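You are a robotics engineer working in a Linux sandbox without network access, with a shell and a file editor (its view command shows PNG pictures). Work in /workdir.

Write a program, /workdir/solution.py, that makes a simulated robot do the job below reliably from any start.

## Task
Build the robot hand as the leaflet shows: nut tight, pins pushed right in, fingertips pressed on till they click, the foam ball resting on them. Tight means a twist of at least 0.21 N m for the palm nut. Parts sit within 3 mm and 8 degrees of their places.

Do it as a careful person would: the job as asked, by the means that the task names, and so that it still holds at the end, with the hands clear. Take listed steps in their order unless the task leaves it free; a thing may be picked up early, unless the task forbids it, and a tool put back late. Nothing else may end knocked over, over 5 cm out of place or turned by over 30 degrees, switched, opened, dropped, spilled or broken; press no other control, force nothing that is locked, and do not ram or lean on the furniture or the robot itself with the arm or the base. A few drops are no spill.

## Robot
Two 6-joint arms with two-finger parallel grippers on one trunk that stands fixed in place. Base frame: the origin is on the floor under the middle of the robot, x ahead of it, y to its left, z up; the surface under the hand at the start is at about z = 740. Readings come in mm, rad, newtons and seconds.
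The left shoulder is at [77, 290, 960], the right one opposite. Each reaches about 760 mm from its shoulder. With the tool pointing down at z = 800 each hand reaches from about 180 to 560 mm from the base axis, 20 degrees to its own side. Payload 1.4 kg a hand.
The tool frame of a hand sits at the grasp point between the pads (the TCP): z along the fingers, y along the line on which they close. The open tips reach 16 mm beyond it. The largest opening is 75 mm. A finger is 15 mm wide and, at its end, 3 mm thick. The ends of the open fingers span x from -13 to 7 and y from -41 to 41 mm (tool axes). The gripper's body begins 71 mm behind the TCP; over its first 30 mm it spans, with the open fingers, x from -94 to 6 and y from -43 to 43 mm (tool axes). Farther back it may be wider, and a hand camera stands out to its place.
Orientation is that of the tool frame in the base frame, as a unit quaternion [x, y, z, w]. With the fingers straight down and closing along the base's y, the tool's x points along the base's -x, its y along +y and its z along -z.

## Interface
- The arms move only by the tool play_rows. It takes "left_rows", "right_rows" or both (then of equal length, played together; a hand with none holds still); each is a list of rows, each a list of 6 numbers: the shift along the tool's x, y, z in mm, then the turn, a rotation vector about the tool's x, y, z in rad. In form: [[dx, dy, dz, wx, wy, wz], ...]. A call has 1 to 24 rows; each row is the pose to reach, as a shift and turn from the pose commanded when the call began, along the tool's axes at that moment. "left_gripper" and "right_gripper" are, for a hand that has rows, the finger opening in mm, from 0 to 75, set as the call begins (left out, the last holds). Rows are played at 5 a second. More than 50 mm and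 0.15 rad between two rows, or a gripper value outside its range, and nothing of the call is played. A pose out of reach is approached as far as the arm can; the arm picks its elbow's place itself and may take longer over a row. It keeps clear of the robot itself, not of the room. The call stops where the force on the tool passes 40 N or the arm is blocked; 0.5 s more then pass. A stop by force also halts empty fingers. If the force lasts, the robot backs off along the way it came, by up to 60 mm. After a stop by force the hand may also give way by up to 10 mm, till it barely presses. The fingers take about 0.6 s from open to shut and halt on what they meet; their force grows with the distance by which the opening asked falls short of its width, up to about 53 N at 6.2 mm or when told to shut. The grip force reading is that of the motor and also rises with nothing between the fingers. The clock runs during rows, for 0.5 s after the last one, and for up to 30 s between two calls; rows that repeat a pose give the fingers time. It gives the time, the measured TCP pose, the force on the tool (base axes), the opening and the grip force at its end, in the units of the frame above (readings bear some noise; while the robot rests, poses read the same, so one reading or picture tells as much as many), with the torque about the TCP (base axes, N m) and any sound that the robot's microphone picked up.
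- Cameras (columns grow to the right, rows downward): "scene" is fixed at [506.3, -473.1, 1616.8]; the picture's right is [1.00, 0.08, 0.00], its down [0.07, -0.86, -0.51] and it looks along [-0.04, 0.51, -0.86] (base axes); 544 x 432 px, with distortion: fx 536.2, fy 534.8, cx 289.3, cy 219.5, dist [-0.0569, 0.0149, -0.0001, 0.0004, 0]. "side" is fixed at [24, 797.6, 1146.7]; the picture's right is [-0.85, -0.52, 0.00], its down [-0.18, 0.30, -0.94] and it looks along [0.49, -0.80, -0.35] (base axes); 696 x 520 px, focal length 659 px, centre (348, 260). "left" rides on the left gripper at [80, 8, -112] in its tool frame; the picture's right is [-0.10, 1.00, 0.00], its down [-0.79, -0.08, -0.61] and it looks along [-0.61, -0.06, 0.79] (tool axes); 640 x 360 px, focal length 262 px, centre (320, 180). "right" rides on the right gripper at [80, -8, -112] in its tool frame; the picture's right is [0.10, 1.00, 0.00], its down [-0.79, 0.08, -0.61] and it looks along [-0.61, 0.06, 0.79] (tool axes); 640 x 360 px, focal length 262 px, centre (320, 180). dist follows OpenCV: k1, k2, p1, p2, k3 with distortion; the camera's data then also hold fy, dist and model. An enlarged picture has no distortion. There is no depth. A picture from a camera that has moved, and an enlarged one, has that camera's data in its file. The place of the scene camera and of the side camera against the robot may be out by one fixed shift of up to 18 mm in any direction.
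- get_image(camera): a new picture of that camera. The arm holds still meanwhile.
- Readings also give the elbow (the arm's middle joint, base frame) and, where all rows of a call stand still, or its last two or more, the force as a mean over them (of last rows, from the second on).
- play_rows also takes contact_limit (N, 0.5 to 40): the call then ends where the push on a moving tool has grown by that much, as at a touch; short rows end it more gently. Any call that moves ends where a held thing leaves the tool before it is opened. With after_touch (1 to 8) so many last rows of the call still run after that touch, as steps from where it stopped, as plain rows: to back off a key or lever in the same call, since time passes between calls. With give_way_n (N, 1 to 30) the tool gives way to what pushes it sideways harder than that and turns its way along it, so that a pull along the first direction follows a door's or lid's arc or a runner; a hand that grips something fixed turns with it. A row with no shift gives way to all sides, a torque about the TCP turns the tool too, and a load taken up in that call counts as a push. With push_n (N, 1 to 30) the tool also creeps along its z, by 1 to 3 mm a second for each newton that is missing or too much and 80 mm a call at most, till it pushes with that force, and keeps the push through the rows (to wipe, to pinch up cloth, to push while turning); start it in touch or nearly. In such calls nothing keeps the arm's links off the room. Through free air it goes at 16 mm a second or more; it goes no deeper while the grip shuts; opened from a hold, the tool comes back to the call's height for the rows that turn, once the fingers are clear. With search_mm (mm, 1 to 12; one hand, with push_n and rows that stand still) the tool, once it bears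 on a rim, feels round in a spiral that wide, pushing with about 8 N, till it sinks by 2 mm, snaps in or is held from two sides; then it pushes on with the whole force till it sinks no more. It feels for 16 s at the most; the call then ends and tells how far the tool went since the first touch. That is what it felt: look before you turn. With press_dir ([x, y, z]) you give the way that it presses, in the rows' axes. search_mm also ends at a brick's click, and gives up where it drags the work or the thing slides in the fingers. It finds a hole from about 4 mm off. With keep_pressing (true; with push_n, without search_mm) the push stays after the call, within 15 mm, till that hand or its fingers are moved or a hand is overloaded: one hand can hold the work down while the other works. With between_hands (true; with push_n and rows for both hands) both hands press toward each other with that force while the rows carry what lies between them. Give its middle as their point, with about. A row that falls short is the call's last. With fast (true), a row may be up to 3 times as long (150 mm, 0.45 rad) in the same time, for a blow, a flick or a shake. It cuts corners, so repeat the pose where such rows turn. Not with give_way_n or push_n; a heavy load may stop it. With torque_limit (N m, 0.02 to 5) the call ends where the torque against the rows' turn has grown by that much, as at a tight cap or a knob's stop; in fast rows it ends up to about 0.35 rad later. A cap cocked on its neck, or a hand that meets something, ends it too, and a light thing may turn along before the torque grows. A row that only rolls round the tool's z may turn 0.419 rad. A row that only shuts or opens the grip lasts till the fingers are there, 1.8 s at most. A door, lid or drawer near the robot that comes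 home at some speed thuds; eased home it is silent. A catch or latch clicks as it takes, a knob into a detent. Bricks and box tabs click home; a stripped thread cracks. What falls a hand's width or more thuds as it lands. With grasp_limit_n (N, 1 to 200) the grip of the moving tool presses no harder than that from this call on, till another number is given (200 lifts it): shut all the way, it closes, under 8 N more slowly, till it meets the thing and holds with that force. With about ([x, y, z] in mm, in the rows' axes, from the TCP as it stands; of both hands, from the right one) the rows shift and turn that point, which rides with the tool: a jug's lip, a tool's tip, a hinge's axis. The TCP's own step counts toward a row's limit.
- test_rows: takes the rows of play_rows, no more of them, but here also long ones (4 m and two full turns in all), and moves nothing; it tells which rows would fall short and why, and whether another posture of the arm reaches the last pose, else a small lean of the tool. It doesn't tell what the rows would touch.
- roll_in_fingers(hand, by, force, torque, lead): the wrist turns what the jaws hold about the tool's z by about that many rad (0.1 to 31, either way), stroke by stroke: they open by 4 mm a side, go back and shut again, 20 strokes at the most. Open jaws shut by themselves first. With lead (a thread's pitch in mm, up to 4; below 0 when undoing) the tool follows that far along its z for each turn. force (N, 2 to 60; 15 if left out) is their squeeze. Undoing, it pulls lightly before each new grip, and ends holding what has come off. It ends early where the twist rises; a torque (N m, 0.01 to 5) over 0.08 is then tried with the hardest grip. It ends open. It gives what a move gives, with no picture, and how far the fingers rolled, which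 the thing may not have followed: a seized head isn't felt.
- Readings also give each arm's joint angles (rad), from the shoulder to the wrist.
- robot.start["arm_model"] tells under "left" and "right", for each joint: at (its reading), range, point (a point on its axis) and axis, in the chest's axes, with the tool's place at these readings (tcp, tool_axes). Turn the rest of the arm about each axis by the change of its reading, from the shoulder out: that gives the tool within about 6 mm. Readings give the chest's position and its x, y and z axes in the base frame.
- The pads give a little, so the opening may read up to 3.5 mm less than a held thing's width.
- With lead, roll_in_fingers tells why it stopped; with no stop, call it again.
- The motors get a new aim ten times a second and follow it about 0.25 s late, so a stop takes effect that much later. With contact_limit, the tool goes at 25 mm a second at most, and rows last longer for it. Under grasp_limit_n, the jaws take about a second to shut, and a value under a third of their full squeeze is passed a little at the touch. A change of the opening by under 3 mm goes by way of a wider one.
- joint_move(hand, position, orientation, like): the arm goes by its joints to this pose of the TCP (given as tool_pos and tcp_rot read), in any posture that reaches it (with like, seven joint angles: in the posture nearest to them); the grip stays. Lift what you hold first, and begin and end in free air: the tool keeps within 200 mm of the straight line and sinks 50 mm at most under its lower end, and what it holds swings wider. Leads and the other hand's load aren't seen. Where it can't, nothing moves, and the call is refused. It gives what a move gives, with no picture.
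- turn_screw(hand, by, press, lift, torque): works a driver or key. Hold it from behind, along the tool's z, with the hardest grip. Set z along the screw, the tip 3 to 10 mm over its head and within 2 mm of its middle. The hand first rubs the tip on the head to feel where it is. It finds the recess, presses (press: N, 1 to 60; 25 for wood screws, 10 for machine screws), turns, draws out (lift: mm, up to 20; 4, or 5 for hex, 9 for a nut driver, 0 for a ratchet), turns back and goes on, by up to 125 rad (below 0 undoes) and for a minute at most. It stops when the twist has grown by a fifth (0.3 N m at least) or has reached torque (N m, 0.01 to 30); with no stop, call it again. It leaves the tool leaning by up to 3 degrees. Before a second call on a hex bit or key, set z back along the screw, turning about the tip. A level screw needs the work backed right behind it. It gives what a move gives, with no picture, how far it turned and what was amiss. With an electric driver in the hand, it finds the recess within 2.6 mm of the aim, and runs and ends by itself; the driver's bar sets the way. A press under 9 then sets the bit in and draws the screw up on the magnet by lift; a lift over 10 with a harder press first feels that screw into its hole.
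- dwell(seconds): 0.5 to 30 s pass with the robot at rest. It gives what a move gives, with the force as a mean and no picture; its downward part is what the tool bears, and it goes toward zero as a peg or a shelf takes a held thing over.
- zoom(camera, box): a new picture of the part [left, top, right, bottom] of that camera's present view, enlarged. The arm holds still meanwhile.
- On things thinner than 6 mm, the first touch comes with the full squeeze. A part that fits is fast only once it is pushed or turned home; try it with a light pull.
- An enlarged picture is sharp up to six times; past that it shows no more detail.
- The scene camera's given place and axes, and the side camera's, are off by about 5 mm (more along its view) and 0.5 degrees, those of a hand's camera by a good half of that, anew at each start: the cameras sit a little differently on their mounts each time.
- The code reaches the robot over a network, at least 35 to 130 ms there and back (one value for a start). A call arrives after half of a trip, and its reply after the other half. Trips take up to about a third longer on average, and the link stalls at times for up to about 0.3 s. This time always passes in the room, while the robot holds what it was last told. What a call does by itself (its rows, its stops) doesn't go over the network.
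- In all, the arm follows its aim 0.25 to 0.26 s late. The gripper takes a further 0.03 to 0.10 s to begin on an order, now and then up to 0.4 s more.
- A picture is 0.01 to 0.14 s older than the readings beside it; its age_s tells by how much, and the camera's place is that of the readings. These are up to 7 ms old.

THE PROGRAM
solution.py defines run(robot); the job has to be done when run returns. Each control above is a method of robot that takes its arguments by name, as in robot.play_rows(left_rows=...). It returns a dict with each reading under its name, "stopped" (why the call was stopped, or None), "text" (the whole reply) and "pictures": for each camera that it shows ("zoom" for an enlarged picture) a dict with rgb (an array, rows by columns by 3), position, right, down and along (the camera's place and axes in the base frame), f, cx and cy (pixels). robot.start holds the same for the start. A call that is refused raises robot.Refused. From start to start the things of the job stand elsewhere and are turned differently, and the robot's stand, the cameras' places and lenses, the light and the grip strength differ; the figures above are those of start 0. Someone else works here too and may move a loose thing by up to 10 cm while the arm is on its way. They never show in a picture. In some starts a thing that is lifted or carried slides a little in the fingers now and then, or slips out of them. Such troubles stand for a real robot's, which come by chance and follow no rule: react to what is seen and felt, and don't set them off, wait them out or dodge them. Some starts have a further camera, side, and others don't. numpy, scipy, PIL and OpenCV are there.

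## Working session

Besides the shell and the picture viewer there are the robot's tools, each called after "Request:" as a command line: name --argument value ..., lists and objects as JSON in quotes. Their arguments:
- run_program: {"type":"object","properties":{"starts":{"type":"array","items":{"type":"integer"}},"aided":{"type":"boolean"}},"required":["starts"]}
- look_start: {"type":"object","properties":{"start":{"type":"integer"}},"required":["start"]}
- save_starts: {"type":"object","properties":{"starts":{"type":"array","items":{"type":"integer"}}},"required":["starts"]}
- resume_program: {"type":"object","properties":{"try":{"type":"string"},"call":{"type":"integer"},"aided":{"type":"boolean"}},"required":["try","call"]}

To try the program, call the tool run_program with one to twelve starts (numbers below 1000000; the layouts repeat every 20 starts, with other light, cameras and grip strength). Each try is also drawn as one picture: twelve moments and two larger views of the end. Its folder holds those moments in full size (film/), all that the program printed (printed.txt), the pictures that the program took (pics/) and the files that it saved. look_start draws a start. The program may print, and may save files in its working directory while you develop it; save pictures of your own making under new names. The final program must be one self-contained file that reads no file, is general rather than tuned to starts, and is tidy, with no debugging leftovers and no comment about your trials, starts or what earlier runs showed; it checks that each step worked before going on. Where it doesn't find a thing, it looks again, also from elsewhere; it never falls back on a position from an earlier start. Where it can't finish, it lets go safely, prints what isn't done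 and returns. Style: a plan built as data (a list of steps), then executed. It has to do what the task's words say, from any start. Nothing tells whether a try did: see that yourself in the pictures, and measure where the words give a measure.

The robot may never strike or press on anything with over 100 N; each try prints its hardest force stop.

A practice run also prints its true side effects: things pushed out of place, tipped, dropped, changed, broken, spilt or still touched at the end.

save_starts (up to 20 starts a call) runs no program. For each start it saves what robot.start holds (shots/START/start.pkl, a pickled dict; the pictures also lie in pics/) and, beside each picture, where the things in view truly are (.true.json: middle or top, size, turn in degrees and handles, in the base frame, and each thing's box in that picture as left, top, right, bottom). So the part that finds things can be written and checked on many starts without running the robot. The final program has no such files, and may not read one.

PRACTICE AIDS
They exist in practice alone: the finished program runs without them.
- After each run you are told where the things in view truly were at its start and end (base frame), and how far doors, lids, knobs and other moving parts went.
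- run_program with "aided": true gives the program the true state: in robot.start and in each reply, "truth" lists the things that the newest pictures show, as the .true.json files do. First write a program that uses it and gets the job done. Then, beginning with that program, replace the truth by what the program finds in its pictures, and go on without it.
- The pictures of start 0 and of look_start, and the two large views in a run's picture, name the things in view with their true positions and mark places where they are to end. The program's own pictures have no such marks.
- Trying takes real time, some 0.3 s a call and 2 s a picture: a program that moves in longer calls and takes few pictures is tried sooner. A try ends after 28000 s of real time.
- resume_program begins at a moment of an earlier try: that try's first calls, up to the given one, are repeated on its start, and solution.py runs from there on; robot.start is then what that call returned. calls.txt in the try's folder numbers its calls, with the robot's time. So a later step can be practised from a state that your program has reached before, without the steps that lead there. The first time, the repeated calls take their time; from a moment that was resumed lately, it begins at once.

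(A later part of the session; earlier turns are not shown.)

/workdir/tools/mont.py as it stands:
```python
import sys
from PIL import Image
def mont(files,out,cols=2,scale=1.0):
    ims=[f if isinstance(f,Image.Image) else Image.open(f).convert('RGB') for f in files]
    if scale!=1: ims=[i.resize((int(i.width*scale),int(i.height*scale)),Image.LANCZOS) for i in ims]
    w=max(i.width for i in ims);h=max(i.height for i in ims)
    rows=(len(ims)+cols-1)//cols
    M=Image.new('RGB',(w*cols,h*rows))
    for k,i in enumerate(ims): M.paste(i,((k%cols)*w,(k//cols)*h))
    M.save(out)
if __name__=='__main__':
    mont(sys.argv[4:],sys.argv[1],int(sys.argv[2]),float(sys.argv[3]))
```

```bash
cd /workdir; ls runs runs/003*; cat runs/003*/printed.txt
```

```text
runs:
002_start0
003_start0

runs/003_start0:
calls.txt
film
film.png
log.pkl
pics
printed.txt
solution.py
/workdir/runs/003_start0 2
2.3.5 1.16.1 4.12.0
mm 0.06081414222717285
py 0.12010812759399414
0.67 [0, 0, 0, 0, 0, 0] 1 {} 1.0 [308.0, 131.9, 994.0] [0.517, 0.237, 0.0, 1.503, 1.388, 1.56, 0.517] [0.1, 1.4, 0.0] None []
clock: 1.0
left_tool_pos: [308.0, 131.9, 994.0]
left_tcp_rot: [0.0, 1.0, -0.008, 0.003]
left_wrist_force: [0.1, 1.4, 0.0]
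left_mean force: [-0.25, 0.06, -0.17]
left_torque: [0.0, -0.03, -0.02]
left_grip_width: 75.0
left_gripper_force: 0.0
left_joint angles: [0.517, 0.237, 0.0, 1.503, 1.388, 1.56, 0.517]
left_elbow: [131.0, 258.9, 1217.1]
right_tool_pos: [294.9, -156.4, 1021.6]
right_tcp_rot: [0.001, 1.0, 0.003, -0.002]
right_wrist_force: [-0.4, 0.0, 0.2]
right_mean force: [0.02, -0.06, -0.19]
right_torque: [0.03, -0.04, 0.02]
right_grip_width: 75.0
right_gripper_force: 0.0
right_joint angles: [0.473, 0.171, 0.0, 1.475, 1.496, 1.566, 0.475]
right_elbow: [117.9, -270.1, 1220.0]
left joints allow a turn about the tool's z of: [2.618, -1.571]
chest position: [0.0, 0.0, 960.0]
chest axes: [[1.0, 0.0, 0.0], [0.0, 1.0, 0.0], [0.0, 0.0, 1.0]]
1.44 [-80, 80, 120, 0, 0, 0] 8 {} 3.2 [386.6, 210.0, 871.2] [0.236, 0.478, 0.0, 1.667, 0.991, 1.564, 0.234] [-2.2, 0.8, -0.1] None []
0.72 [0, 0, 0, 0, 0, 0] 3 {} 4.5 [386.4, 209.9, 871.4] [0.236, 0.478, 0.0, 1.667, 0.991, 1.564, 0.236] [-1.1, 0.7, -0.6] None []
clock: 4.5
left_tool_pos: [386.4, 209.9, 871.4]
left_tcp_rot: [0.0, 1.0, -0.003, 0.003]
left_wrist_force: [-1.1, 0.7, -0.6]
left_mean force: [-0.53, 0.34, -0.04]
left_torque: [0.03, 0.03, 0.03]
left_grip_width: 75.0
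left_gripper_force: 0.1
left_joint angles: [0.236, 0.478, 0.0, 1.667, 0.991, 1.564, 0.236]
left_elbow: [197.1, 266.9, 1193.9]
right_tool_pos: [294.9, -156.4, 1021.5]
right_tcp_rot: [0.001, 1.0, 0.003, -0.002]
right_wrist_force: [0.3, 0.5, -0.4]
right_mean force: [-0.07, 0.02, -0.05]
right_torque: [0.03, 0.0, 0.02]
right_grip_width: 75.0
right_gripper_force: 0.1
right_joint angles: [0.471, 0.171, 0.0, 1.475, 1.496, 1.566, 0.475]
right_elbow: [117.9, -270.1, 1220.0]
left joints allow a turn about the tool's z of: [2.269, -1.92]
chest position: [0.0, 0.0, 960.0]
chest axes: [[1.0, 0.0, 0.0], [0.0, 1.0, 0.0], [0.0, 0.0, 1.0]]
0.63 [1.5, 0, 0, 0, 0, 0] 1 {} 5.3 [386.5, 209.9, 871.7] [0.236, 0.476, 0.0, 1.667, 0.991, 1.564, 0.234] [1.3, 0.0, -0.4] None []
1.37 [1.5, 0, 0, 0, 0, 0] 1 {} 6.1 [385.6, 210.8, 871.1] [0.234, 0.476, 0.0, 1.67, 0.991, 1.564, 0.234] [-0.1, -0.2, -0.7] None []
0.68 [1.5, 0, 0, 0, 0, 0] 1 {} 6.9 [384.2, 211.2, 870.7] [0.234, 0.473, 0.0, 1.677, 0.988, 1.564, 0.234] [1.8, -0.5, 0.3] None []
0.49 [1.5, 0, 0, 0, 0, 0] 1 {} 7.7 [382.8, 211.0, 871.0] [0.236, 0.468, 0.0, 1.682, 0.988, 1.564, 0.234] [1.4, -0.7, -0.6] None []
0.62 [1.5, 0, 0, 0, 0, 0] 1 {} 8.5 [380.8, 211.0, 870.5] [0.236, 0.463, 0.0, 1.695, 0.983, 1.564, 0.236] [0.3, -0.2, 0.2] None []
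0.57 [1.5, 0, 0, 0, 0, 0] 1 {} 9.3 [379.3, 211.2, 871.4] [0.237, 0.456, 0.0, 1.7, 0.984, 1.564, 0.236] [1.0, -0.3, 0.0] None []
0.54 [1.5, 0, 0, 0, 0, 0] 1 {} 10.1 [378.1, 210.5, 871.7] [0.239, 0.45, 0.0, 1.707, 0.981, 1.564, 0.236] [0.5, 0.1, 0.7] None []
0.56 [1.5, 0, 0, 0, 0, 0] 1 {} 10.9 [376.8, 210.7, 871.5] [0.239, 0.445, 0.0, 1.716, 0.977, 1.564, 0.236] [2.2, 0.3, 0.5] None []
2.23 [1.5, 0, 0, 0, 0, 0] 1 {} 11.8 [375.2, 211.4, 872.0] [0.239, 0.44, 0.0, 1.721, 0.979, 1.564, 0.236] [0.7, -0.7, 0.4] None []
0.64 [1.5, 0, 0, 0, 0, 0] 1 {} 12.6 [374.3, 211.2, 871.2] [0.239, 0.438, 0.0, 1.726, 0.974, 1.564, 0.237] [0.5, 0.8, 0.3] None []
0.68 [-1.5, 0, 0, 0, 0, 0] 1 {} 13.4 [374.2, 211.5, 871.2] [0.239, 0.438, 0.0, 1.726, 0.976, 1.564, 0.236] [-0.5, -0.1, -0.5] None []
0.62 [-1.5, 0, 0, 0, 0, 0] 1 {} 14.2 [376.8, 211.0, 872.7] [0.239, 0.44, 0.0, 1.717, 0.976, 1.564, 0.237] [-0.7, 0.6, 0.1] None []
0.48 [-1.5, 0, 0, 0, 0, 0] 1 {} 15.0 [378.2, 210.7, 873.2] [0.239, 0.442, 0.0, 1.714, 0.974, 1.564, 0.236] [-1.0, -0.4, -0.8] None []
0.69 [-1.5, 0, 0, 0, 0, 0] 1 {} 16.0 [378.9, 210.2, 872.6] [0.241, 0.445, 0.0, 1.709, 0.976, 1.564, 0.237] [-3.0, 1.2, -0.8] None []
1.12 [-1.5, 0, 0, 0, 0, 0] 1 {} 16.9 [380.0, 210.8, 872.9] [0.237, 0.445, 0.0, 1.707, 0.976, 1.564, 0.236] [-1.2, 0.0, 0.1] None []
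0.45 [-1.5, 0, 0, 0, 0, 0] 1 {} 17.7 [382.2, 210.7, 873.0] [0.236, 0.454, 0.0, 1.695, 0.977, 1.564, 0.236] [-2.2, 0.5, 0.4] None []
0.65 [-1.5, 0, 0, 0, 0, 0] 1 {} 18.5 [383.2, 209.3, 873.2] [0.239, 0.457, 0.0, 1.688, 0.981, 1.564, 0.236] [-1.7, 0.1, 0.7] None []
0.63 [-1.5, 0, 0, 0, 0, 0] 1 {} 19.3 [384.9, 210.8, 873.3] [0.234, 0.463, 0.0, 1.681, 0.984, 1.564, 0.234] [-2.9, 0.8, 0.6] None []
0.43 [-1.5, 0, 0, 0, 0, 0] 1 {} 20.1 [386.2, 210.2, 873.5] [0.236, 0.466, 0.0, 1.674, 0.988, 1.564, 0.236] [-1.1, 0.1, -0.4] None []
0.46 [-1.5, 0, 0, 0, 0, 0] 1 {} 20.9 [387.8, 210.8, 873.2] [0.232, 0.473, 0.0, 1.665, 0.991, 1.564, 0.232] [-3.3, 0.3, -0.6] None []
0.45 [0, 1.5, 0, 0, 0, 0] 1 {} 21.8 [388.5, 211.5, 873.5] [0.23, 0.473, 0.0, 1.665, 0.99, 1.564, 0.23] [-0.3, -0.9, -0.1] None []
1.05 [0, 1.5, 0, 0, 0, 0] 1 {} 22.6 [388.6, 213.4, 873.7] [0.225, 0.473, 0.0, 1.663, 0.993, 1.564, 0.225] [-2.0, -1.1, -1.1] None []
0.5 [0, 1.5, 0, 0, 0, 0] 1 {} 23.4 [388.9, 214.6, 873.7] [0.222, 0.473, 0.0, 1.663, 0.991, 1.564, 0.223] [-0.6, 0.0, -0.6] None []
0.49 [0, 1.5, 0, 0, 0, 0] 1 {} 24.2 [388.9, 216.7, 873.9] [0.216, 0.471, 0.0, 1.663, 0.993, 1.564, 0.216] [-0.4, 0.1, -0.3] None []
0.49 [0, 1.5, 0, 0, 0, 0] 1 {} 25.0 [389.3, 218.0, 873.6] [0.213, 0.473, 0.0, 1.663, 0.993, 1.564, 0.215] [-0.2, 0.3, -0.4] None []
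0.44 [0, 1.5, 0, 0, 0, 0] 1 {} 25.8 [389.6, 218.8, 874.0] [0.211, 0.473, 0.0, 1.663, 0.993, 1.564, 0.211] [0.5, -0.6, 0.8] None []
0.44 [0, 1.5, 0, 0, 0, 0] 1 {} 26.7 [389.9, 220.8, 873.9] [0.206, 0.471, 0.0, 1.663, 0.993, 1.564, 0.206] [-0.6, 0.4, 1.0] None []
0.55 [0, 1.5, 0, 0, 0, 0] 1 {} 27.5 [390.0, 221.8, 873.7] [0.204, 0.473, 0.0, 1.663, 0.993, 1.564, 0.204] [0.2, -0.6, -0.1] None []
1.05 [0, 1.5, 0, 0, 0, 0] 1 {} 28.3 [390.2, 223.3, 873.4] [0.199, 0.473, 0.0, 1.665, 0.991, 1.564, 0.199] [-0.3, -0.4, -0.2] None []
0.5 [0, 1.5, 0, 0, 0, 0] 1 {} 29.1 [388.5, 224.9, 872.1] [0.195, 0.471, 0.0, 1.672, 0.99, 1.564, 0.195] [0.6, -0.8, -0.3] None []
0.5 [0, -1.5, 0, 0, 0, 0] 1 {} 29.9 [388.0, 224.1, 872.0] [0.199, 0.473, 0.0, 1.672, 0.991, 1.564, 0.197] [0.0, -1.1, 0.0] None []
0.6 [0, -1.5, 0, 0, 0, 0] 1 {} 30.7 [387.8, 223.6, 871.9] [0.199, 0.473, 0.0, 1.672, 0.991, 1.564, 0.197] [-1.5, 0.1, 0.1] None []
0.44 [0, -1.5, 0, 0, 0, 0] 1 {} 31.5 [387.8, 223.0, 872.1] [0.201, 0.471, 0.0, 1.672, 0.991, 1.564, 0.199] [-0.3, 0.4, -0.1] None []
0.5 [0, -1.5, 0, 0, 0, 0] 1 {} 32.4 [387.9, 221.6, 872.2] [0.206, 0.473, 0.0, 1.672, 0.991, 1.564, 0.202] [-0.2, -0.1, -0.2] None []
0.47 [0, -1.5, 0, 0, 0, 0] 1 {} 33.2 [387.4, 220.3, 872.2] [0.209, 0.473, 0.0, 1.672, 0.991, 1.564, 0.206] [-0.3, 0.2, 0.7] None []
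1.18 [0, -1.5, 0, 0, 0, 0] 1 {} 34.0 [388.1, 218.2, 872.7] [0.213, 0.471, 0.0, 1.669, 0.991, 1.564, 0.211] [1.1, 0.6, -0.8] None []
0.53 [0, -1.5, 0, 0, 0, 0] 1 {} 34.9 [388.3, 216.8, 873.2] [0.216, 0.473, 0.0, 1.667, 0.991, 1.564, 0.215] [0.0, 0.6, -1.1] None []
0.52 [0, -1.5, 0, 0, 0, 0] 1 {} 35.8 [388.6, 215.2, 873.1] [0.222, 0.473, 0.0, 1.665, 0.991, 1.564, 0.22] [0.0, 0.3, -0.2] None []
0.46 [0, -1.5, 0, 0, 0, 0] 1 {} 36.6 [389.4, 213.5, 874.4] [0.225, 0.473, 0.0, 1.66, 0.993, 1.564, 0.223] [0.3, 0.3, -0.7] None []
0.45 [0, -1.5, 0, 0, 0, 0] 1 {} 37.4 [389.4, 211.6, 874.2] [0.23, 0.475, 0.0, 1.66, 0.993, 1.564, 0.227] [-1.5, 0.6, -0.3] None []
0.49 [0, 0, 1.5, 0, 0, 0] 1 {} 38.2 [389.7, 211.3, 873.2] [0.23, 0.476, 0.0, 1.66, 0.99, 1.564, 0.229] [-0.7, -0.2, 0.5] None []
1.07 [0, 0, 1.5, 0, 0, 0] 1 {} 39.0 [389.7, 210.8, 873.1] [0.23, 0.476, 0.0, 1.66, 0.99, 1.564, 0.229] [-0.7, 0.6, 0.4] None []
0.45 [0, 0, 1.5, 0, 0, 0] 1 {} 39.8 [389.6, 211.0, 871.8] [0.23, 0.48, 0.0, 1.66, 0.986, 1.564, 0.229] [0.1, 0.4, 0.2] None []
0.52 [0, 0, 1.5, 0, 0, 0] 1 {} 40.6 [390.0, 210.7, 869.9] [0.23, 0.482, 0.0, 1.663, 0.979, 1.564, 0.229] [-0.2, -0.7, 1.1] None []
0.43 [0, 0, 1.5, 0, 0, 0] 1 {} 41.4 [390.1, 211.3, 867.7] [0.23, 0.485, 0.0, 1.669, 0.972, 1.564, 0.229] [0.6, -0.4, 1.1] None []
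0.49 [0, 0, 1.5, 0, 0, 0] 1 {} 42.3 [390.4, 210.8, 866.6] [0.23, 0.489, 0.0, 1.669, 0.969, 1.564, 0.229] [-0.1, 0.3, 0.1] None []
0.52 [0, 0, 1.5, 0, 0, 0] 1 {} 43.1 [390.5, 210.4, 865.1] [0.232, 0.49, 0.0, 1.674, 0.962, 1.564, 0.23] [0.4, -0.2, 0.1] None []
0.49 [0, 0, 1.5, 0, 0, 0] 1 {} 43.9 [389.5, 212.5, 862.7] [0.227, 0.49, 0.0, 1.681, 0.956, 1.564, 0.229] [-2.2, 0.9, 0.0] None []
1.18 [0, 0, 1.5, 0, 0, 0] 1 {} 44.7 [390.0, 211.0, 861.7] [0.23, 0.492, 0.0, 1.682, 0.951, 1.564, 0.229] [0.8, 0.9, -0.4] None []
0.54 [0, 0, 1.5, 0, 0, 0] 1 {} 45.5 [390.3, 210.9, 859.9] [0.232, 0.497, 0.0, 1.684, 0.946, 1.564, 0.23] [0.7, 0.7, 0.2] None []
0.52 [0, 0, -1.5, 0, 0, 0] 1 {} 46.3 [389.6, 211.6, 860.7] [0.229, 0.496, 0.0, 1.684, 0.949, 1.564, 0.229] [0.6, 0.1, 0.4] None []
0.56 [0, 0, -1.5, 0, 0, 0] 1 {} 47.1 [389.2, 211.3, 860.7] [0.23, 0.496, 0.0, 1.682, 0.951, 1.564, 0.229] [1.2, 0.0, -0.2] None []
0.52 [0, 0, -1.5, 0, 0, 0] 1 {} 48.0 [388.1, 211.2, 861.0] [0.23, 0.496, 0.0, 1.682, 0.956, 1.564, 0.229] [-0.2, 0.1, -0.1] None []
0.48 [0, 0, -1.5, 0, 0, 0] 1 {} 48.8 [388.9, 211.1, 862.5] [0.23, 0.496, 0.0, 1.677, 0.962, 1.564, 0.229] [-0.2, -0.7, -1.3] None []
0.46 [0, 0, -1.5, 0, 0, 0] 1 {} 49.6 [388.6, 211.1, 863.2] [0.23, 0.496, 0.0, 1.676, 0.965, 1.564, 0.229] [-0.8, 0.5, -0.7] None []
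1.21 [0, 0, -1.5, 0, 0, 0] 1 {} 50.4 [388.6, 212.1, 864.1] [0.229, 0.496, 0.0, 1.67, 0.972, 1.564, 0.229] [-2.6, 1.1, -0.2] None []
0.46 [0, 0, -1.5, 0, 0, 0] 1 {} 51.2 [388.1, 212.0, 865.0] [0.229, 0.494, 0.0, 1.669, 0.977, 1.564, 0.229] [-0.4, -0.2, -1.0] None []
0.47 [0, 0, -1.5, 0, 0, 0] 1 {} 52.0 [388.2, 211.6, 866.7] [0.23, 0.494, 0.0, 1.663, 0.983, 1.564, 0.229] [0.2, 0.1, -0.8] None []
0.64 [0, 0, -1.5, 0, 0, 0] 1 {} 52.9 [388.2, 211.1, 868.0] [0.232, 0.492, 0.0, 1.66, 0.988, 1.564, 0.229] [-0.1, -0.4, 0.2] None []
0.63 [0, 0, -1.5, 0, 0, 0] 1 {} 53.7 [388.0, 211.8, 870.4] [0.23, 0.489, 0.0, 1.656, 0.997, 1.564, 0.229] [0.7, -0.1, -0.7] None []
{'stopped': None, 'text': 'left hand would fall short: row 1 (row 1: joint 4 at its end (1 is at the shoulder); short by 266.0 mm and 0.0 rad; no clear posture reaches the last pose from here)', 'left hand would fall short': 'row 1 (row 1: joint 4 at its end (1 is at the shoulder); short by 266.0 mm and 0.0 rad; no clear posture reaches the last pose from here)', 'pictures': {}}
clock: 55.4
left_tool_pos: [388.0, 211.5, 870.0]
left_tcp_rot: [0.001, 1.0, -0.004, -0.001]
left_wrist_force: [0.9, -0.2, 0.9]
left_mean force: [0.25, 0.33, -0.26]
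left_torque: [0.04, -0.07, -0.03]
left_grip_width: 75.0
left_gripper_force: 0.0
left_joint angles: [0.23, 0.489, 0.0, 1.656, 0.995, 1.564, 0.229]
left_elbow: [200.0, 266.9, 1192.9]
right_tool_pos: [294.9, -156.4, 1021.5]
right_tcp_rot: [0.001, 1.0, 0.002, -0.002]
right_wrist_force: [0.3, 0.0, 0.5]
right_mean force: [0.09, -0.01, 0.23]
right_torque: [-0.02, 0.01, 0.04]
right_grip_width: 75.0
right_gripper_force: 0.1
right_joint angles: [0.471, 0.171, 0.0, 1.475, 1.496, 1.566, 0.475]
right_elbow: [117.9, -270.1, 1220.0]
chest position: [0.0, 0.0, 960.0]
chest axes: [[1.0, 0.0, 0.0], [0.0, 1.0, 0.0], [0.0, 0.0, 1.0]]
1.2292428016662598 taken dict_keys(['stopped', 'text', 'taken', 'pictures'])
0.532865047454834 2.99 times; it has an f, cx and cy of its own dict_keys(['stopped', 'text', '2.99 times; it has an f, cx and cy of its own', 'pictures'])
0.86 [0, 0, 0, 0, 0, 0] 1 {'left_gripper': 40} 56.8 [388.3, 211.4, 870.6] [0.23, 0.489, 0.0, 1.656, 0.995, 1.564, 0.229] [0.0, 0.0, -0.3] None []
40.0 0.1
0.58 [0, 0, 0, 0, 0, 0] 1 {'left_gripper': 20} 58.0 [388.4, 211.3, 870.6] [0.23, 0.489, 0.0, 1.656, 0.995, 1.564, 0.229] [-0.2, 0.3, -0.4] None []
20.0 0.1
0.63 [0, 0, 0, 0, 0, 0] 1 {'left_gripper': 0} 59.1 [387.9, 210.9, 871.0] [0.23, 0.489, 0.0, 1.653, 1.0, 1.559, 0.229] [-0.1, 0.1, 0.2] None []
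0.0 41.3
```

```bash
cd /workdir; ls runs/003*/pics; P=runs/003_start0/pics; python3 tools/mont.py v/a.png 2 1.3 $(ls $P/*.png | grep -v 000_); cat $P/*zoom.json
```

```text
000_left.json
000_left.png
000_right.json
000_right.png
000_scene.json
000_scene.png
000_side.json
000_side.png
076_left.json
076_left.png
077_zoom.json
077_zoom.png
079_left.json
079_left.png
081_left.json
081_left.png
083_left.json
083_left.png
{"position": [308.4, 220.0, 981.5], "right": [0.0985, 0.9952, -0.0065], "down": [0.7867, -0.0738, 0.6129], "along": [0.6094, -0.0655, -0.79], "f": 782.5, "cx": 320.0, "cy": 180.0, "age_s": 0.038}
```

View /workdir/v/a.png

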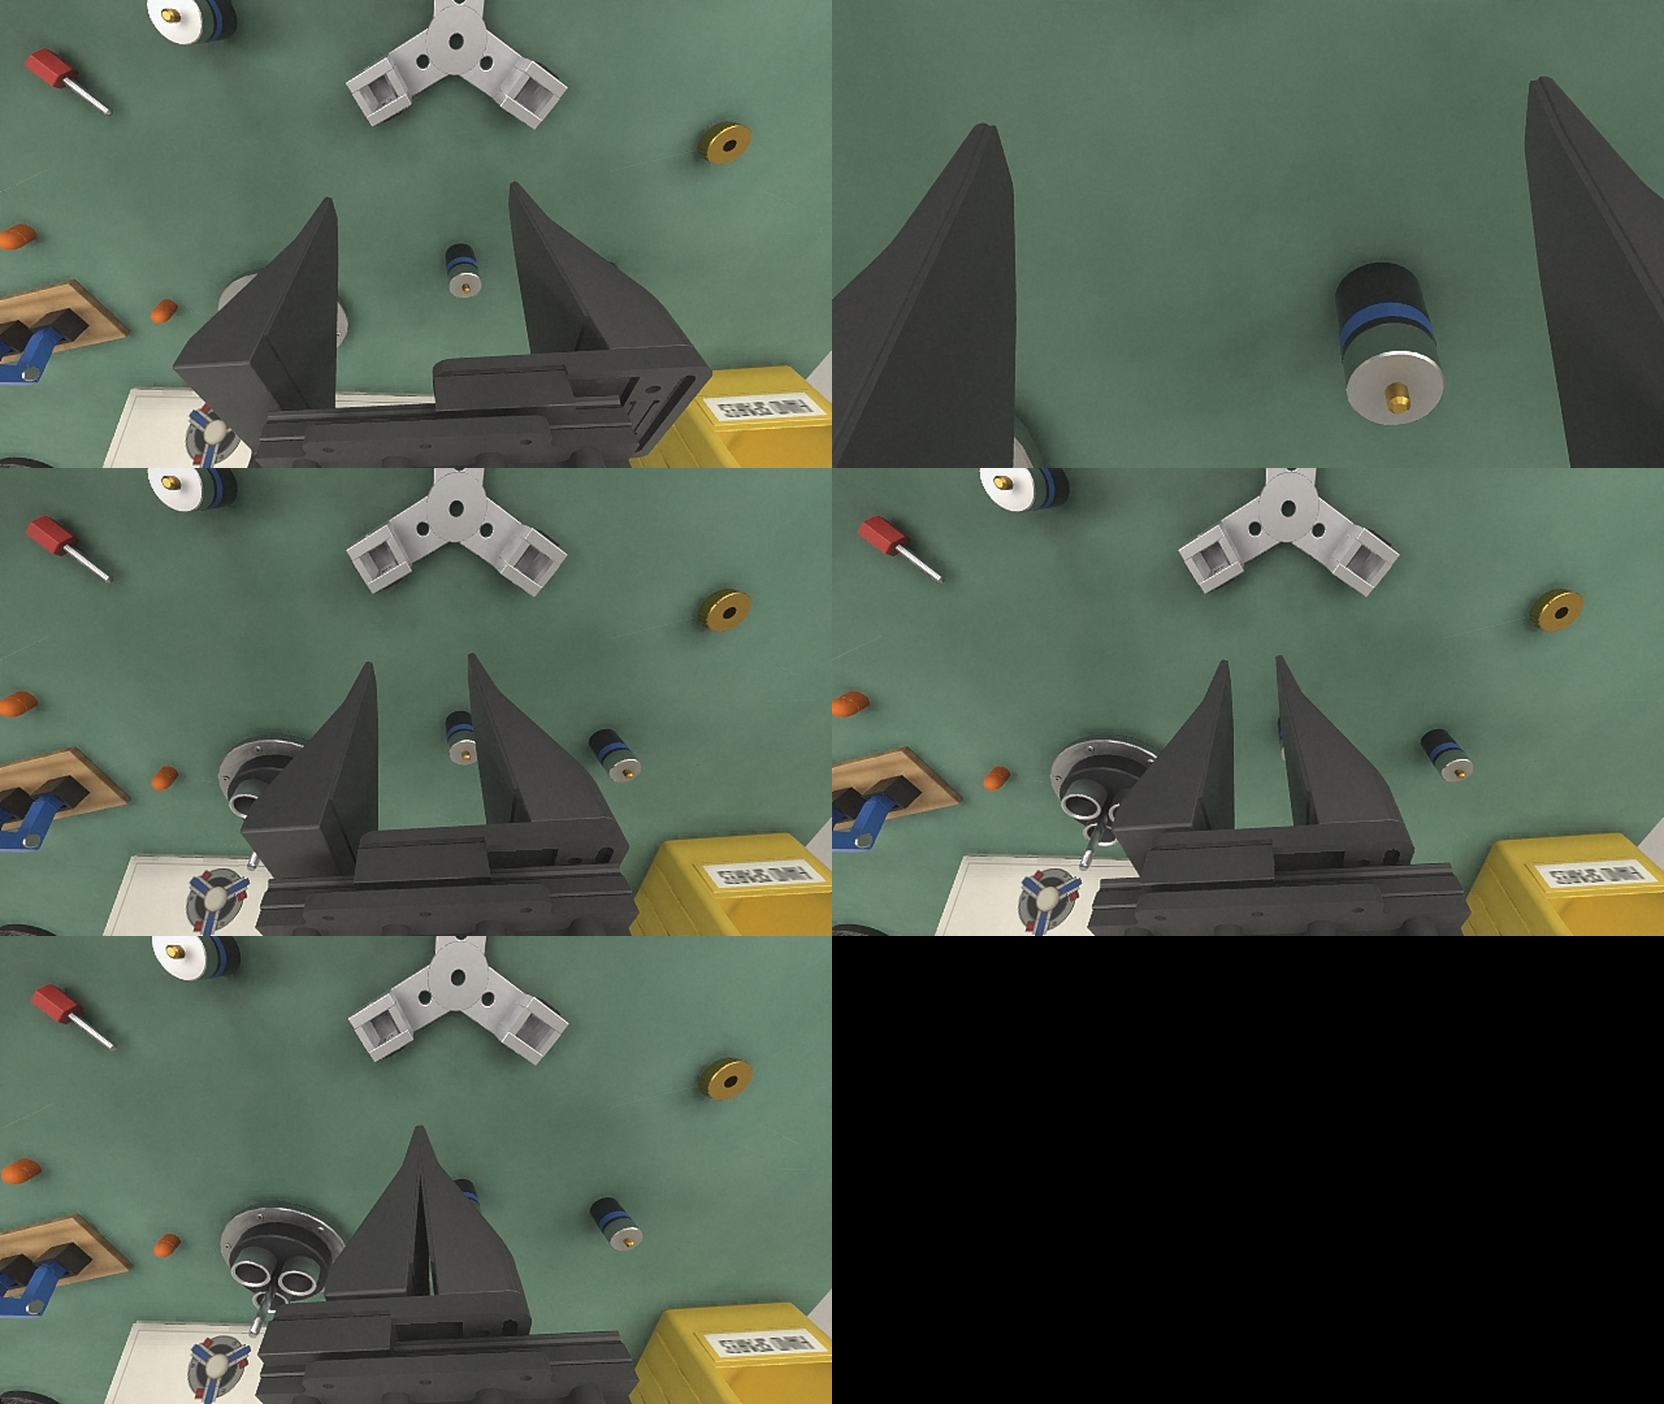

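```bash
cd /workdir; mkdir -p src; cat > src/a_geometry.py <<'E'
"""Builds the robot hand of the leaflet: motors, palm plate, nut, fingers, pins, fingertips, ball.

Every part has a small solid model. Its edges are fitted to the pictures, so that the held part and
its seat are measured by the same hand camera, and the arm's own errors drop out.
Lengths are in mm, angles in rad, poses are 4 x 4 matrices.
"""
from dataclasses import dataclass, field

import cv2
import numpy as np
from scipy.optimize import least_squares
from scipy.spatial import ConvexHull
from scipy.spatial.transform import Rotation

TABLE = 740.0
DEG = np.pi / 180
THIRD = 2 * np.pi / 3
EX, EY, EZ = np.eye(3)


# ---------------------------------------------------------------- poses

def unit(v):
    v = np.asarray(v, float)
    return v / np.maximum(np.linalg.norm(v, axis=-1, keepdims=True), 1e-12)


def pose(rotation, position=(0, 0, 0)):
    T = np.eye(4)
    T[:3, :3], T[:3, 3] = rotation, position
    return T


def shift(x=0.0, y=0.0, z=0.0):
    return pose(np.eye(3), (x, y, z))


def turn(rotvec):
    return pose(cv2.Rodrigues(np.asarray(rotvec, float))[0])


def inv(T):
    return pose(T[:3, :3].T, -T[:3, :3].T @ T[:3, 3])


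def carry(T, points):
    return np.asarray(points, float) @ T[:3, :3].T + T[:3, 3]


def from_row(row):
    return shift(*row[:3]) @ turn(row[3:])


def to_row(T):
    return np.r_[T[:3, 3], Rotation.from_matrix(T[:3, :3]).as_rotvec()]


def gap(A, B):
    """Distance and angle between two poses."""
    row = to_row(inv(A) @ B)
    return np.linalg.norm(row[:3]), np.linalg.norm(row[3:])


def blend(A, B, share):
    return A @ from_row(share * to_row(inv(A) @ B))


def heading(v):
    return np.arctan2(v[1], v[0])


def wrap(angle, period=2 * np.pi):
    return (angle + period / 2) % period - period / 2


def angle_between(a, b):
    return np.arccos(np.clip(unit(a) @ unit(b), -1, 1))


def swing(a, b):
    """The least turn that takes direction a to direction b."""
    return turn(unit(np.cross(a, b)) * angle_between(a, b))


def standing(x, y, yaw=0.0, z=TABLE):
    return shift(x, y, z) @ turn(EZ * yaw)


# ---------------------------------------------------------------- arm kinematics

class Chain:
    """The six joints of an arm: a turret, three pitch joints, a side swing and a roll."""
    USED = [0, 1, 3, 4, 5, 6]

    def __init__(self, model, chest):
        self.rest = np.array(model["at"])[self.USED]
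        self.low, self.high = np.array(model["range"])[self.USED].T
        self.points = np.array(model["point"])[self.USED] + chest
        self.axes = unit(np.array(model["axis"])[self.USED])
        axes = Rotation.from_matrix(np.array(model["tool_axes"]).T).as_matrix()
        self.tool = pose(axes, np.array(model["tcp"]) + chest)
        wrist = self.points[5] + self.axes[5] * ((self.points[4] - self.points[5]) @ self.axes[5])
        self.wrist = carry(inv(self.tool), wrist)
        self.foot = self.points[0, :2]
        self.offset = np.linalg.norm(self.points[1, :2] - self.foot)
        self.upper, self.fore, self.drop = np.linalg.norm(np.diff([*self.points[1:4], wrist], axis=0), axis=1)
        self.zero = self._angles(self.tool[None])[0]
        nudged = np.array([self.forward(self.rest + 0.01 * e) for e in np.eye(6)])
        self.sign = np.sign(np.diag(self._angles(nudged) - self.zero))

    def links(self, q):
        """How far each link has moved from its rest pose."""
        T, moved = np.eye(4), []
        for point, axis, angle in zip(self.points, self.axes, q - self.rest):
            R = cv2.Rodrigues(axis * angle)[0]
            T = T @ pose(R, point - R @ point)
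            moved.append(T)
        return moved

    def forward(self, q):
        return self.links(q)[-1] @ self.tool

    def _angles(self, T):
        x, z = T[:, :3, 0], T[:, :3, 2]
        wrist = T[:, :3, :3] @ self.wrist + T[:, :3, 3]
        flat = wrist[:, :2] - self.foot
        out = np.c_[unit(flat), np.zeros(len(T))]
        side = np.cross(EZ, out)
        pitch = np.arctan2((z * out).sum(1), -z[:, 2])
        lean = np.arcsin(np.clip((z * side).sum(1), -1, 1))
        inward = -(out * np.cos(pitch)[:, None] + EZ * np.sin(pitch)[:, None])
        roll = np.arctan2((np.cross(inward, x) * z).sum(1), (inward * x).sum(1))
        r = np.linalg.norm(flat, axis=1) - self.offset - self.drop * np.sin(pitch)
        h = wrist[:, 2] - self.points[1, 2] + self.drop * np.cos(pitch)
        cosine = (r * r + h * h - self.upper ** 2 - self.fore ** 2) / (2 * self.upper * self.fore)
        elbow = np.where(np.abs(cosine) < 0.997, np.arccos(np.clip(cosine, -1, 1)), np.nan)
        shoulder = np.arctan2(r, h) - np.arctan2(self.fore * np.sin(elbow), self.upper + self.fore * np.cos(elbow))
        return np.c_[np.arctan2(flat[:, 1], flat[:, 0]), shoulder, elbow, -pitch - shoulder - elbow, lean, roll]

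    def inverse(self, T):
        """Joint angles for one pose or many; NaN where the arm is too short."""
        q = self.rest + self.sign * (self._angles(np.reshape(T, (-1, 4, 4))) - self.zero)
        return q.reshape(np.shape(T)[:-2] + (6,))

    def slack(self, T):
        """The least angle that any joint has left at these poses; below zero they are out of reach."""
        q = self.inverse(T)
        room = np.minimum(q - self.low, self.high - q)
        room[..., 2] -= 0.25
        return np.nan_to_num(room.min(-1), nan=-1.0)
E
cat > tools/devlib.py <<'E'
import glob,os
for _f in sorted(glob.glob('/workdir/src/[a-y]_*.py')):
    exec(compile(open(_f).read(),_f,'exec'))
E
python3 - <<'E'
import sys,pickle,json,glob; sys.path.insert(0,'tools')
from devlib import *
sizes={}
for s in range(20):
    for f in glob.glob(f'shots/{s}/pics/*.true.json'):
        for t in json.load(open(f))['things']: sizes.setdefault(t['name'],set()).add((tuple(t['size']),t['tilt'],tuple(t['foot_top_z'])))
print(sizes)
for s in (0,1,5):
  st=pickle.load(open(f'shots/{s}/start.pkl','rb'))
  for h in('left','right'):
    c=Chain(st['arm_model'][h],np.array([0,0,960.]))
    print(c.wrist.round(2),c.upper,c.fore,c.drop,c.offset,c.sign,c.zero.round(3),c.rest, st[h+'_tool_pos'])
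    e=0
    for i in range(200):
        q=c.rest+np.random.uniform(-.5,.5,6)
        e=max(e,np.abs(c.inverse(c.forward(q))-q).max())
    print(e)
    p=st['pictures'][h]; T=pose(Rotation.from_quat(st[h+'_tcp_rot']).as_matrix(),st[h+'_tool_pos'])
    print((inv(T)@pose(np.c_[p['right'],p['down'],p['along']],p['position'])).round(3)[:3])
for s in range(20):
  st=pickle.load(open(f'shots/{s}/start.pkl','rb')); print(st['left_tool_pos'],st['right_tool_pos'],st['left_tcp_rot'],{k:v for k,v in st['pictures']['scene'].items() if k in('f','fy','cx','cy','dist','model')},{k:v for k,v in st['pictures']['side'].items() if k in('f','fy','cx','cy','dist','model')},st['pictures']['side']['rgb'].shape)
E
```

```text
{'wrist base': {((124.0, 124.0, 93.0), 0, (740.0, 833.0))}, 'palm plate': {((131.0, 113.0, 31.0), 0, (740.0, 771.0))}, 'finger motor': {((26.0, 26.0, 49.0), 0, (740.0, 789.0))}, 'robot finger': {((62.0, 14.0, 95.0), 2, (747.0, 844.0))}, 'knuckle pin': {((18.0, 16.0, 44.0), 90, (740.0, 756.0))}, 'small foam ball': {((50.0, 50.0, 50.0), 0, (740.0, 790.0)), ((50.0, 50.0, 50.0), 0, (741.0, 791.0))}, 'fingertip': {((16.0, 16.0, 21.0), 0, (740.0, 761.0))}, 'palm nut': {((28.0, 28.0, 14.0), 0, (740.0, 754.0))}}
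[-4.395e+01  8.000e-02 -1.663e+02] 263.99102257463215 252.2035289205922 74.04865884355117 20.01924074484344 [-1.  1.  1.  1.  1. -1.] [-0.518  0.237  1.263 -1.514 -0.011 -0.517] [0.51766 0.23719 1.5029  1.38789 1.5598  0.51732] [307.9, 131.7, 994.0]
0.0002494308737324147
[[-9.80000e-02 -7.86000e-01 -6.11000e-01  7.97350e+01]
 [ 9.95000e-01 -7.80000e-02 -5.90000e-02  7.72700e+00]
 [-1.00000e-03 -6.14000e-01  7.90000e-01 -1.11118e+02]]
[-4.3990e+01 -6.0000e-02 -1.6637e+02] 263.9702066521901 252.23280912680647 73.96993491089114 19.99124808509965 [ 1.  1.  1.  1. -1.  1.] [ 0.473  0.172  1.234 -1.405  0.005  0.474] [0.47264 0.17139 1.47428 1.49662 1.56556 0.47403] [294.8, -156.4, 1021.5]
0.00026866538140002394
[[ 9.80000e-02 -7.85000e-01 -6.11000e-01  8.02330e+01]
 [ 9.95000e-01  7.80000e-02  5.90000e-02 -6.88900e+00]
 [ 1.00000e-03 -6.14000e-01  7.89000e-01 -1.11723e+02]]
[-4.4020e+01 -3.0000e-02 -1.6637e+02] 264.0390122690206 252.23445442682882 73.98896157360232 19.952944644838777 [-1.  1.  1.  1.  1. -1.] [-0.749  0.263  1.221 -1.48   0.004 -0.749] [0.74857 0.26215 1.46102 1.42122 1.57516 0.74875] [265.0, 70.0, 996.7]
0.00019741928372862816
[[-9.70000e-02 -7.86000e-01 -6.10000e-01  8.01000e+01]
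 [ 9.95000e-01 -7.70000e-02 -5.90000e-02  7.76800e+00]
 [-0.00000e+00 -6.13000e-01  7.90000e-01 -1.11255e+02]]
[-4.3950e+01  4.0000e-02 -1.6631e+02] 263.9816849707571 252.2042029784595 74.00925713557125 19.990497742677647 [ 1.  1.  1.  1. -1.  1.] [ 0.094  0.304  1.295 -1.596  0.004  0.094] [0.09372 0.30351 1.53537 1.30498 1.56643 0.0939 ] [364.9, -266.4, 964.7]
0.00020481868958066585
[[ 9.80000e-02 -7.86000e-01 -6.11000e-01  8.10470e+01]
 [ 9.95000e-01  7.70000e-02  6.10000e-02 -7.85300e+00]
 [-1.00000e-03 -6.14000e-01  7.90000e-01 -1.11709e+02]]
[-4.4000e+01 -6.0000e-02 -1.6623e+02] 263.99920454425614 252.2370710264453 74.04974504017682 19.994499243541966 [-1.  1.  1.  1.  1. -1.] [ 0.486  0.087  1.563 -1.654  0.01   0.486] [-0.48607  0.08692  1.80345  1.24739  1.58109 -0.48642] [276.5, 439.4, 963.0]
0.0002684035981705968
[[-1.00000e-01 -7.86000e-01 -6.10000e-01  8.03220e+01]
 [ 9.95000e-01 -7.80000e-02 -6.20000e-02  7.90900e+00]
 [ 1.00000e-03 -6.13000e-01  7.90000e-01 -1.10766e+02]]
[-4.4000e+01  8.0000e-02 -1.6636e+02] 263.9668350380404 252.2451585263828 74.01292189589839 20.033971149025852 [ 1.  1.  1.  1. -1.  1.] [ 0.249  0.19   1.437 -1.622  0.006  0.248] [0.24888 0.19042 1.67674 1.27915 1.56469 0.24801] [326.3, -220.1, 964.9]
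0.000353183577983085
[[ 9.60000e-02 -7.87000e-01 -6.09000e-01  7.86730e+01]
 [ 9.95000e-01  7.80000e-02  5.60000e-02 -8.32700e+00]
 [ 3.00000e-03 -6.12000e-01  7.91000e-01 -1.11982e+02]]
[307.9, 131.7, 994.0] [294.8, -156.4, 1021.5] [0.0, 1.0, -0.008, 0.003] {'f': 536.2, 'cx': 289.3, 'cy': 219.5, 'fy': 534.8, 'dist': array([-0.0569,  0.0149, -0.0001,  0.0004,  0.    ]), 'model': 'radial'} {'f': 659.1, 'cx': 348.0, 'cy': 260.0} (520, 696, 3)
[265.0, 70.0, 996.7] [364.9, -266.4, 964.7] [0.0, 1.0, 0.003, 0.0] {'f': 425.5, 'cx': 289.3, 'cy': 219.5, 'fy': 424.4, 'dist': array([-0.0569,  0.0149, -0.0001,  0.0004,  0.    ]), 'model': 'radial'} {'f': 649.4, 'cx': 348.0, 'cy': 260.0} (520, 696, 3)
[311.1, 119.7, 965.3] [263.2, -459.3, 1009.0] [0.002, 1.0, -0.001, -0.001] {'f': 509.9, 'cx': 289.3, 'cy': 219.5, 'fy': 508.6, 'dist': array([-0.0569,  0.0149, -0.0001,  0.0004,  0.    ]), 'model': 'radial'} {'f': 692.5, 'cx': 348.0, 'cy': 260.0} (520, 696, 3)
[257.9, 85.4, 1016.1] [258.6, -464.3, 963.8] [0.003, 1.0, -0.001, -0.003] {'f': 579.5, 'cx': 289.3, 'cy': 219.5, 'fy': 578.0, 'dist': array([-0.0569,  0.0149, -0.0001,  0.0004,  0.    ]), 'model': 'radial'} {'f': 714.3, 'cx': 348.0, 'cy': 260.0} (520, 696, 3)
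[308.4, 133.0, 994.5] [324.4, -86.9, 964.5] [-0.001, 1.0, 0.002, 0.003] {'f': 489.4, 'cx': 289.3, 'cy': 219.5, 'fy': 488.1, 'dist': array([-0.0569,  0.0149, -0.0001,  0.0004,  0.    ]), 'model': 'radial'} {'f': 714.3, 'cx': 348.0, 'cy': 260.0} (520, 696, 3)
[276.5, 439.4, 963.0] [326.3, -220.1, 964.9] [0.0, 1.0, 0.005, -0.001] {'f': 556.3, 'cx': 289.3, 'cy': 219.5, 'fy': 554.8, 'dist': array([-0.0569,  0.0149, -0.0001,  0.0004,  0.    ]), 'model': 'radial'} {'f': 714.3, 'cx': 348.0, 'cy': 260.0} (520, 696, 3)
[338.2, 202.6, 964.4] [265.5, -64.3, 964.8] [0.001, 1.0, -0.002, -0.003] {'f': 579.5, 'cx': 289.3, 'cy': 219.5, 'fy': 578.0, 'dist': array([-0.0569,  0.0149, -0.0001,  0.0004,  0.    ]), 'model': 'radial'} {'f': 713.2, 'cx': 348.0, 'cy': 260.0} (520, 696, 3)
[348.4, 331.7, 965.3] [271.7, -34.5, 964.2] [0.005, 1.0, 0.003, 0.001] {'f': 579.5, 'cx': 289.3, 'cy': 219.5, 'fy': 578.0, 'dist': array([-0.0569,  0.0149, -0.0001,  0.0004,  0.    ]), 'model': 'radial'} {'f': 594.3, 'cx': 348.0, 'cy': 260.0} (520, 696, 3)
[344.5, 187.5, 965.1] [270.7, -44.8, 964.4] [0.001, 1.0, 0.003, -0.009] {'f': 527.4, 'cx': 289.3, 'cy': 219.5, 'fy': 526.0, 'dist': array([-0.0569,  0.0149, -0.0001,  0.0004,  0.    ]), 'model': 'radial'} {'f': 653.7, 'cx': 348.0, 'cy': 260.0} (520, 696, 3)
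[317.7, 235.5, 965.3] [322.5, -84.9, 964.3] [0.0, 1.0, 0.001, 0.001] {'f': 483.1, 'cx': 289.3, 'cy': 219.5, 'fy': 481.8, 'dist': array([-0.0569,  0.0149, -0.0001,  0.0004,  0.    ]), 'model': 'radial'} {'f': 694.7, 'cx': 348.0, 'cy': 260.0} (520, 696, 3)
[303.3, 140.3, 964.5] [305.4, -133.9, 964.8] [0.001, 1.0, 0.005, -0.002] {'f': 403.5, 'cx': 289.3, 'cy': 219.5, 'fy': 402.5, 'dist': array([-0.0569,  0.0149, -0.0001,  0.0004,  0.    ]), 'model': 'radial'} {'f': 714.3, 'cx': 348.0, 'cy': 260.0} (520, 696, 3)
[305.0, 136.8, 964.9] [301.8, -141.9, 1016.0] [0.001, 1.0, -0.004, 0.003] {'f': 525.6, 'cx': 289.3, 'cy': 219.5, 'fy': 524.2, 'dist': array([-0.0569,  0.0149, -0.0001,  0.0004,  0.    ]), 'model': 'radial'} {'f': 641.6, 'cx': 348.0, 'cy': 260.0} (520, 696, 3)
[313.0, 241.6, 1023.7] [295.1, -407.6, 988.8] [0.001, 1.0, -0.001, 0.001] {'f': 514.6, 'cx': 289.3, 'cy': 219.5, 'fy': 513.3, 'dist': array([-0.0569,  0.0149, -0.0001,  0.0004,  0.    ]), 'model': 'radial'} {'f': 646.2, 'cx': 348.0, 'cy': 260.0} (520, 696, 3)
[334.8, 209.7, 964.2] [286.1, -423.3, 962.3] [-0.001, 1.0, -0.002, -0.001] {'f': 579.5, 'cx': 289.3, 'cy': 219.5, 'fy': 578.0, 'dist': array([-0.0569,  0.0149, -0.0001,  0.0004,  0.    ]), 'model': 'radial'} {'f': 714.3, 'cx': 348.0, 'cy': 260.0} (520, 696, 3)
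[306.2, 248.7, 999.0] [321.1, -91.8, 964.3] [0.0, 1.0, -0.002, -0.001] {'f': 443.2, 'cx': 289.3, 'cy': 219.5, 'fy': 442.1, 'dist': array([-0.0569,  0.0149, -0.0001,  0.0004,  0.    ]), 'model': 'radial'} {'f': 714.3, 'cx': 348.0, 'cy': 260.0} (520, 696, 3)
[285.4, 173.2, 1026.1] [263.2, -73.2, 986.6] [0.001, 1.0, -0.002, -0.003] {'f': 437.8, 'cx': 289.3, 'cy': 219.5, 'fy': 436.7, 'dist': array([-0.0569,  0.0149, -0.0001,  0.0004,  0.    ]), 'model': 'radial'} {'f': 714.3, 'cx': 348.0, 'cy': 260.0} (520, 696, 3)
[337.7, 253.6, 964.8] [319.2, -96.1, 961.0] [0.0, 1.0, 0.002, -0.001] {'f': 507.4, 'cx': 289.3, 'cy': 219.5, 'fy': 506.1, 'dist': array([-0.0569,  0.0149, -0.0001,  0.0004,  0.    ]), 'model': 'radial'} {'f': 714.3, 'cx': 348.0, 'cy': 260.0} (520, 696, 3)
[285.8, 425.1, 964.0] [315.5, -237.2, 1016.9] [-0.002, 1.0, 0.008, -0.001] {'f': 470.5, 'cx': 289.3, 'cy': 219.5, 'fy': 469.3, 'dist': array([-0.0569,  0.0149, -0.0001,  0.0004,  0.    ]), 'model': 'radial'} {'f': 714.3, 'cx': 348.0, 'cy': 260.0} (520, 696, 3)
[297.5, 151.9, 992.4] [321.9, -91.0, 964.5] [0.002, 1.0, 0.003, 0.001] {'f': 454.6, 'cx': 289.3, 'cy': 219.5, 'fy': 453.4, 'dist': array([-0.0569,  0.0149, -0.0001,  0.0004,  0.    ]), 'model': 'radial'} {'f': 714.3, 'cx': 348.0, 'cy': 260.0} (520, 696, 3)
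[284.5, 270.5, 986.3] [271.1, -32.2, 964.5] [0.0, 1.0, 0.0, -0.008] {'f': 490.3, 'cx': 289.3, 'cy': 219.5, 'fy': 489.0, 'dist': array([-0.0569,  0.0149, -0.0001,  0.0004,  0.    ]), 'model': 'radial'} {'f': 602.7, 'cx': 348.0, 'cy': 260.0} (520, 696, 3)
```

```bash
cd /workdir; cat > tools/exp.py <<'E'
import sys,pickle,time; sys.path.insert(0,'/workdir/tools')
from devlib import *
def mount(h):
    s=1 if h=='left' else -1
    p=np.array([80.,8*s,-111.5]); a=unit([-0.61,-0.06*s,0.79]); r=unit(np.cross(a,EZ)); 
    if r[1]<0: r=-r
    return pose(np.c_[r,np.cross(a,r),a],p)
DOWN=pose(np.diag([-1.,1,-1]))
class A:
    def __init__(s,robot,h,log):
        s.r=robot; s.h=h; s.log=log; s.c=Chain(robot.start['arm_model'][h],np.array([0,0,960.])); s.read(robot.start); s.cmd=s.T.copy()
    def read(s,r):
        s.last=r; h=s.h
        s.T=pose(Rotation.from_quat(r[h+'_tcp_rot']).as_matrix(),r[h+'_tool_pos']); s.q=np.array(r[h+'_joint angles'])[Chain.USED]; s.w=r[h+'_grip_width']; s.F=np.array(r[h+'_wrist_force'])
    def play(s,Ts,grip=None,**k):
        for i in range(0,len(Ts),24):
            rows=[to_row(inv(s.cmd)@T).tolist() for T in Ts[i:i+24]]
            a={s.h+'_rows':rows}
            if grip is not None: a[s.h+'_gripper']=grip
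            r=s.r.play_rows(**a,**k); s.read(r); s.cmd=Ts[i:i+24][-1].copy()
            if r['stopped']: print('STOP',r['stopped']); s.cmd=s.T.copy(); break
        return r
    def line(s,T,step=25,**k):
        d,a=gap(s.cmd,T); n=max(1,int(np.ceil(max(d/step,a/0.12))))
        return s.play([blend(s.cmd,T,(i+1)/n) for i in range(n)],**k)
    def go(s,T,**k):
        q0=s.c.inverse(s.cmd); q1=s.c.inverse(T)
        for n in range(1,100):
            Ts=[s.cmd]+[s.c.forward(q0+(q1-q0)*(i+1)/n) for i in range(n-1)]+[T]
            g=np.array([gap(a,b) for a,b in zip(Ts,Ts[1:])]).max(0)
            if g[0]<40 and g[1]<0.14: break
        return s.play(Ts[1:]+[T],**k)
    def att(s,P,pitch=0,roll=0,lean=0):
        az=heading(np.asarray(P)[:2]-s.c.foot)
        return turn(EZ*az)@turn(-EY*pitch)@turn(EX*lean)@DOWN@turn(EZ*roll)
    def lookpose(s,P,dist,pitch,roll,lean,px=(320,90)):
        M=mount(s.h); pt=carry(M,unit([(px[0]-320)/261.7,(px[1]-180)/261.7,1])*dist)
        T=s.att(P,pitch,roll,lean); T[:3,3]=P-T[:3,:3]@pt
        return T
    def pic(s,tag,box=None,cam=None):
        cam=cam or s.h
        r=s.r.zoom(camera=cam,box=[int(b) for b in box]) if box is not None else s.r.get_image(camera=cam)
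        p=r['pictures']['zoom' if box is not None else cam]
        s.log.append(dict(tag=tag,hand=s.h,cam=cam,pic=p,T=s.T.copy(),q=s.q.copy(),w=s.w,cmd=s.cmd.copy(),box=box,truth=r.get('truth'),read={k:v for k,v in s.last.items() if k not in('pictures',)}))
        return p
def proj(p,P):
    d=np.asarray(P)-p['position']; z=d@p['along']
    return np.array([p['cx']+p['f']*(d@p['right'])/z,p['cy']+p['f']*(d@p['down'])/z]),z
def boxat(p,P,rad):
    c,z=proj(p,P); H,W=p['rgb'].shape[:2]; h=min(H/2,max(H/12,p['f']*rad/z)); w=h*W/H
    c=np.clip(c,[w,h],[W-w,H-h]); return [c[0]-w,c[1]-h,c[0]+w,c[1]+h]
def things(r,name): return [t for t in r['truth'] if name in t['name']]
E
cat > solution.py <<'E'
import sys; sys.path.insert(0,'/workdir/tools')
from exp import *
def run(robot):
    t0=time.time(); print('t0',t0)
    log=[]; L=A(robot,'left',log); R=A(robot,'right',log); st=robot.start
    rng=np.random.default_rng(1)
    def views(a,name,n,rad,dists,k=0,zmin=865):
        P=np.array(things(st,name)[k]['centre']); Ts=[]
        for i in range(4000):
            T=a.lookpose(P,rng.uniform(*dists),rng.uniform(-.3,.9),rng.uniform(-1.7,1.7),rng.uniform(-.5,.5))
            if a.c.slack(T)>0.08 and T[2,3]>zmin and (T@mount(a.h))[2,3]>zmin+20 and carry(T,[-94,0,-71])[2]>zmin+20 and carry(T,[-94,0,-71])[0]<620: Ts.append(T)
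            if len(Ts)==n: break
        Ts.sort(key=lambda T:a.c.inverse(T)[5]*(1 if a.q[5]<0 else -1))
        for T in Ts:
            a.go(T); p=a.pic(name+' full') if 'base' in name else None
            C=a.T@mount(a.h); p=dict(position=C[:3,3],right=C[:3,0],down=C[:3,1],along=C[:3,2],f=261.7,cx=320,cy=180,rgb=np.zeros((360,640)))
            a.pic(name,boxat(p,P,rad))
    def park(a):
        s=1 if a.h=='left' else -1
        P=np.array([300,s*400,980.]); T=a.att(P); T[:3,3]=P; a.go(T)
    park(R)
    views(L,'wrist base',14,85,(230,300))
    if np.array(things(st,'wrist base')[0]['centre'])[0]==353:
        views(L,'plate',5,85,(200,250),zmin=815)
        views(L,'motor',3,40,(190,230),zmin=815)
        views(L,'nut',3,35,(200,240),zmin=815)
        park(L)
        views(R,'robot finger',6,70,(200,260),k=2,zmin=870)
        views(R,'pin',3,40,(200,260),k=1,zmin=830)
    park(L)
    views(R,'wrist base',10,85,(230,300))
    pickle.dump(log,open('log.pkl','wb')); print('t1',time.time())
E
```

```text
(no output)
```

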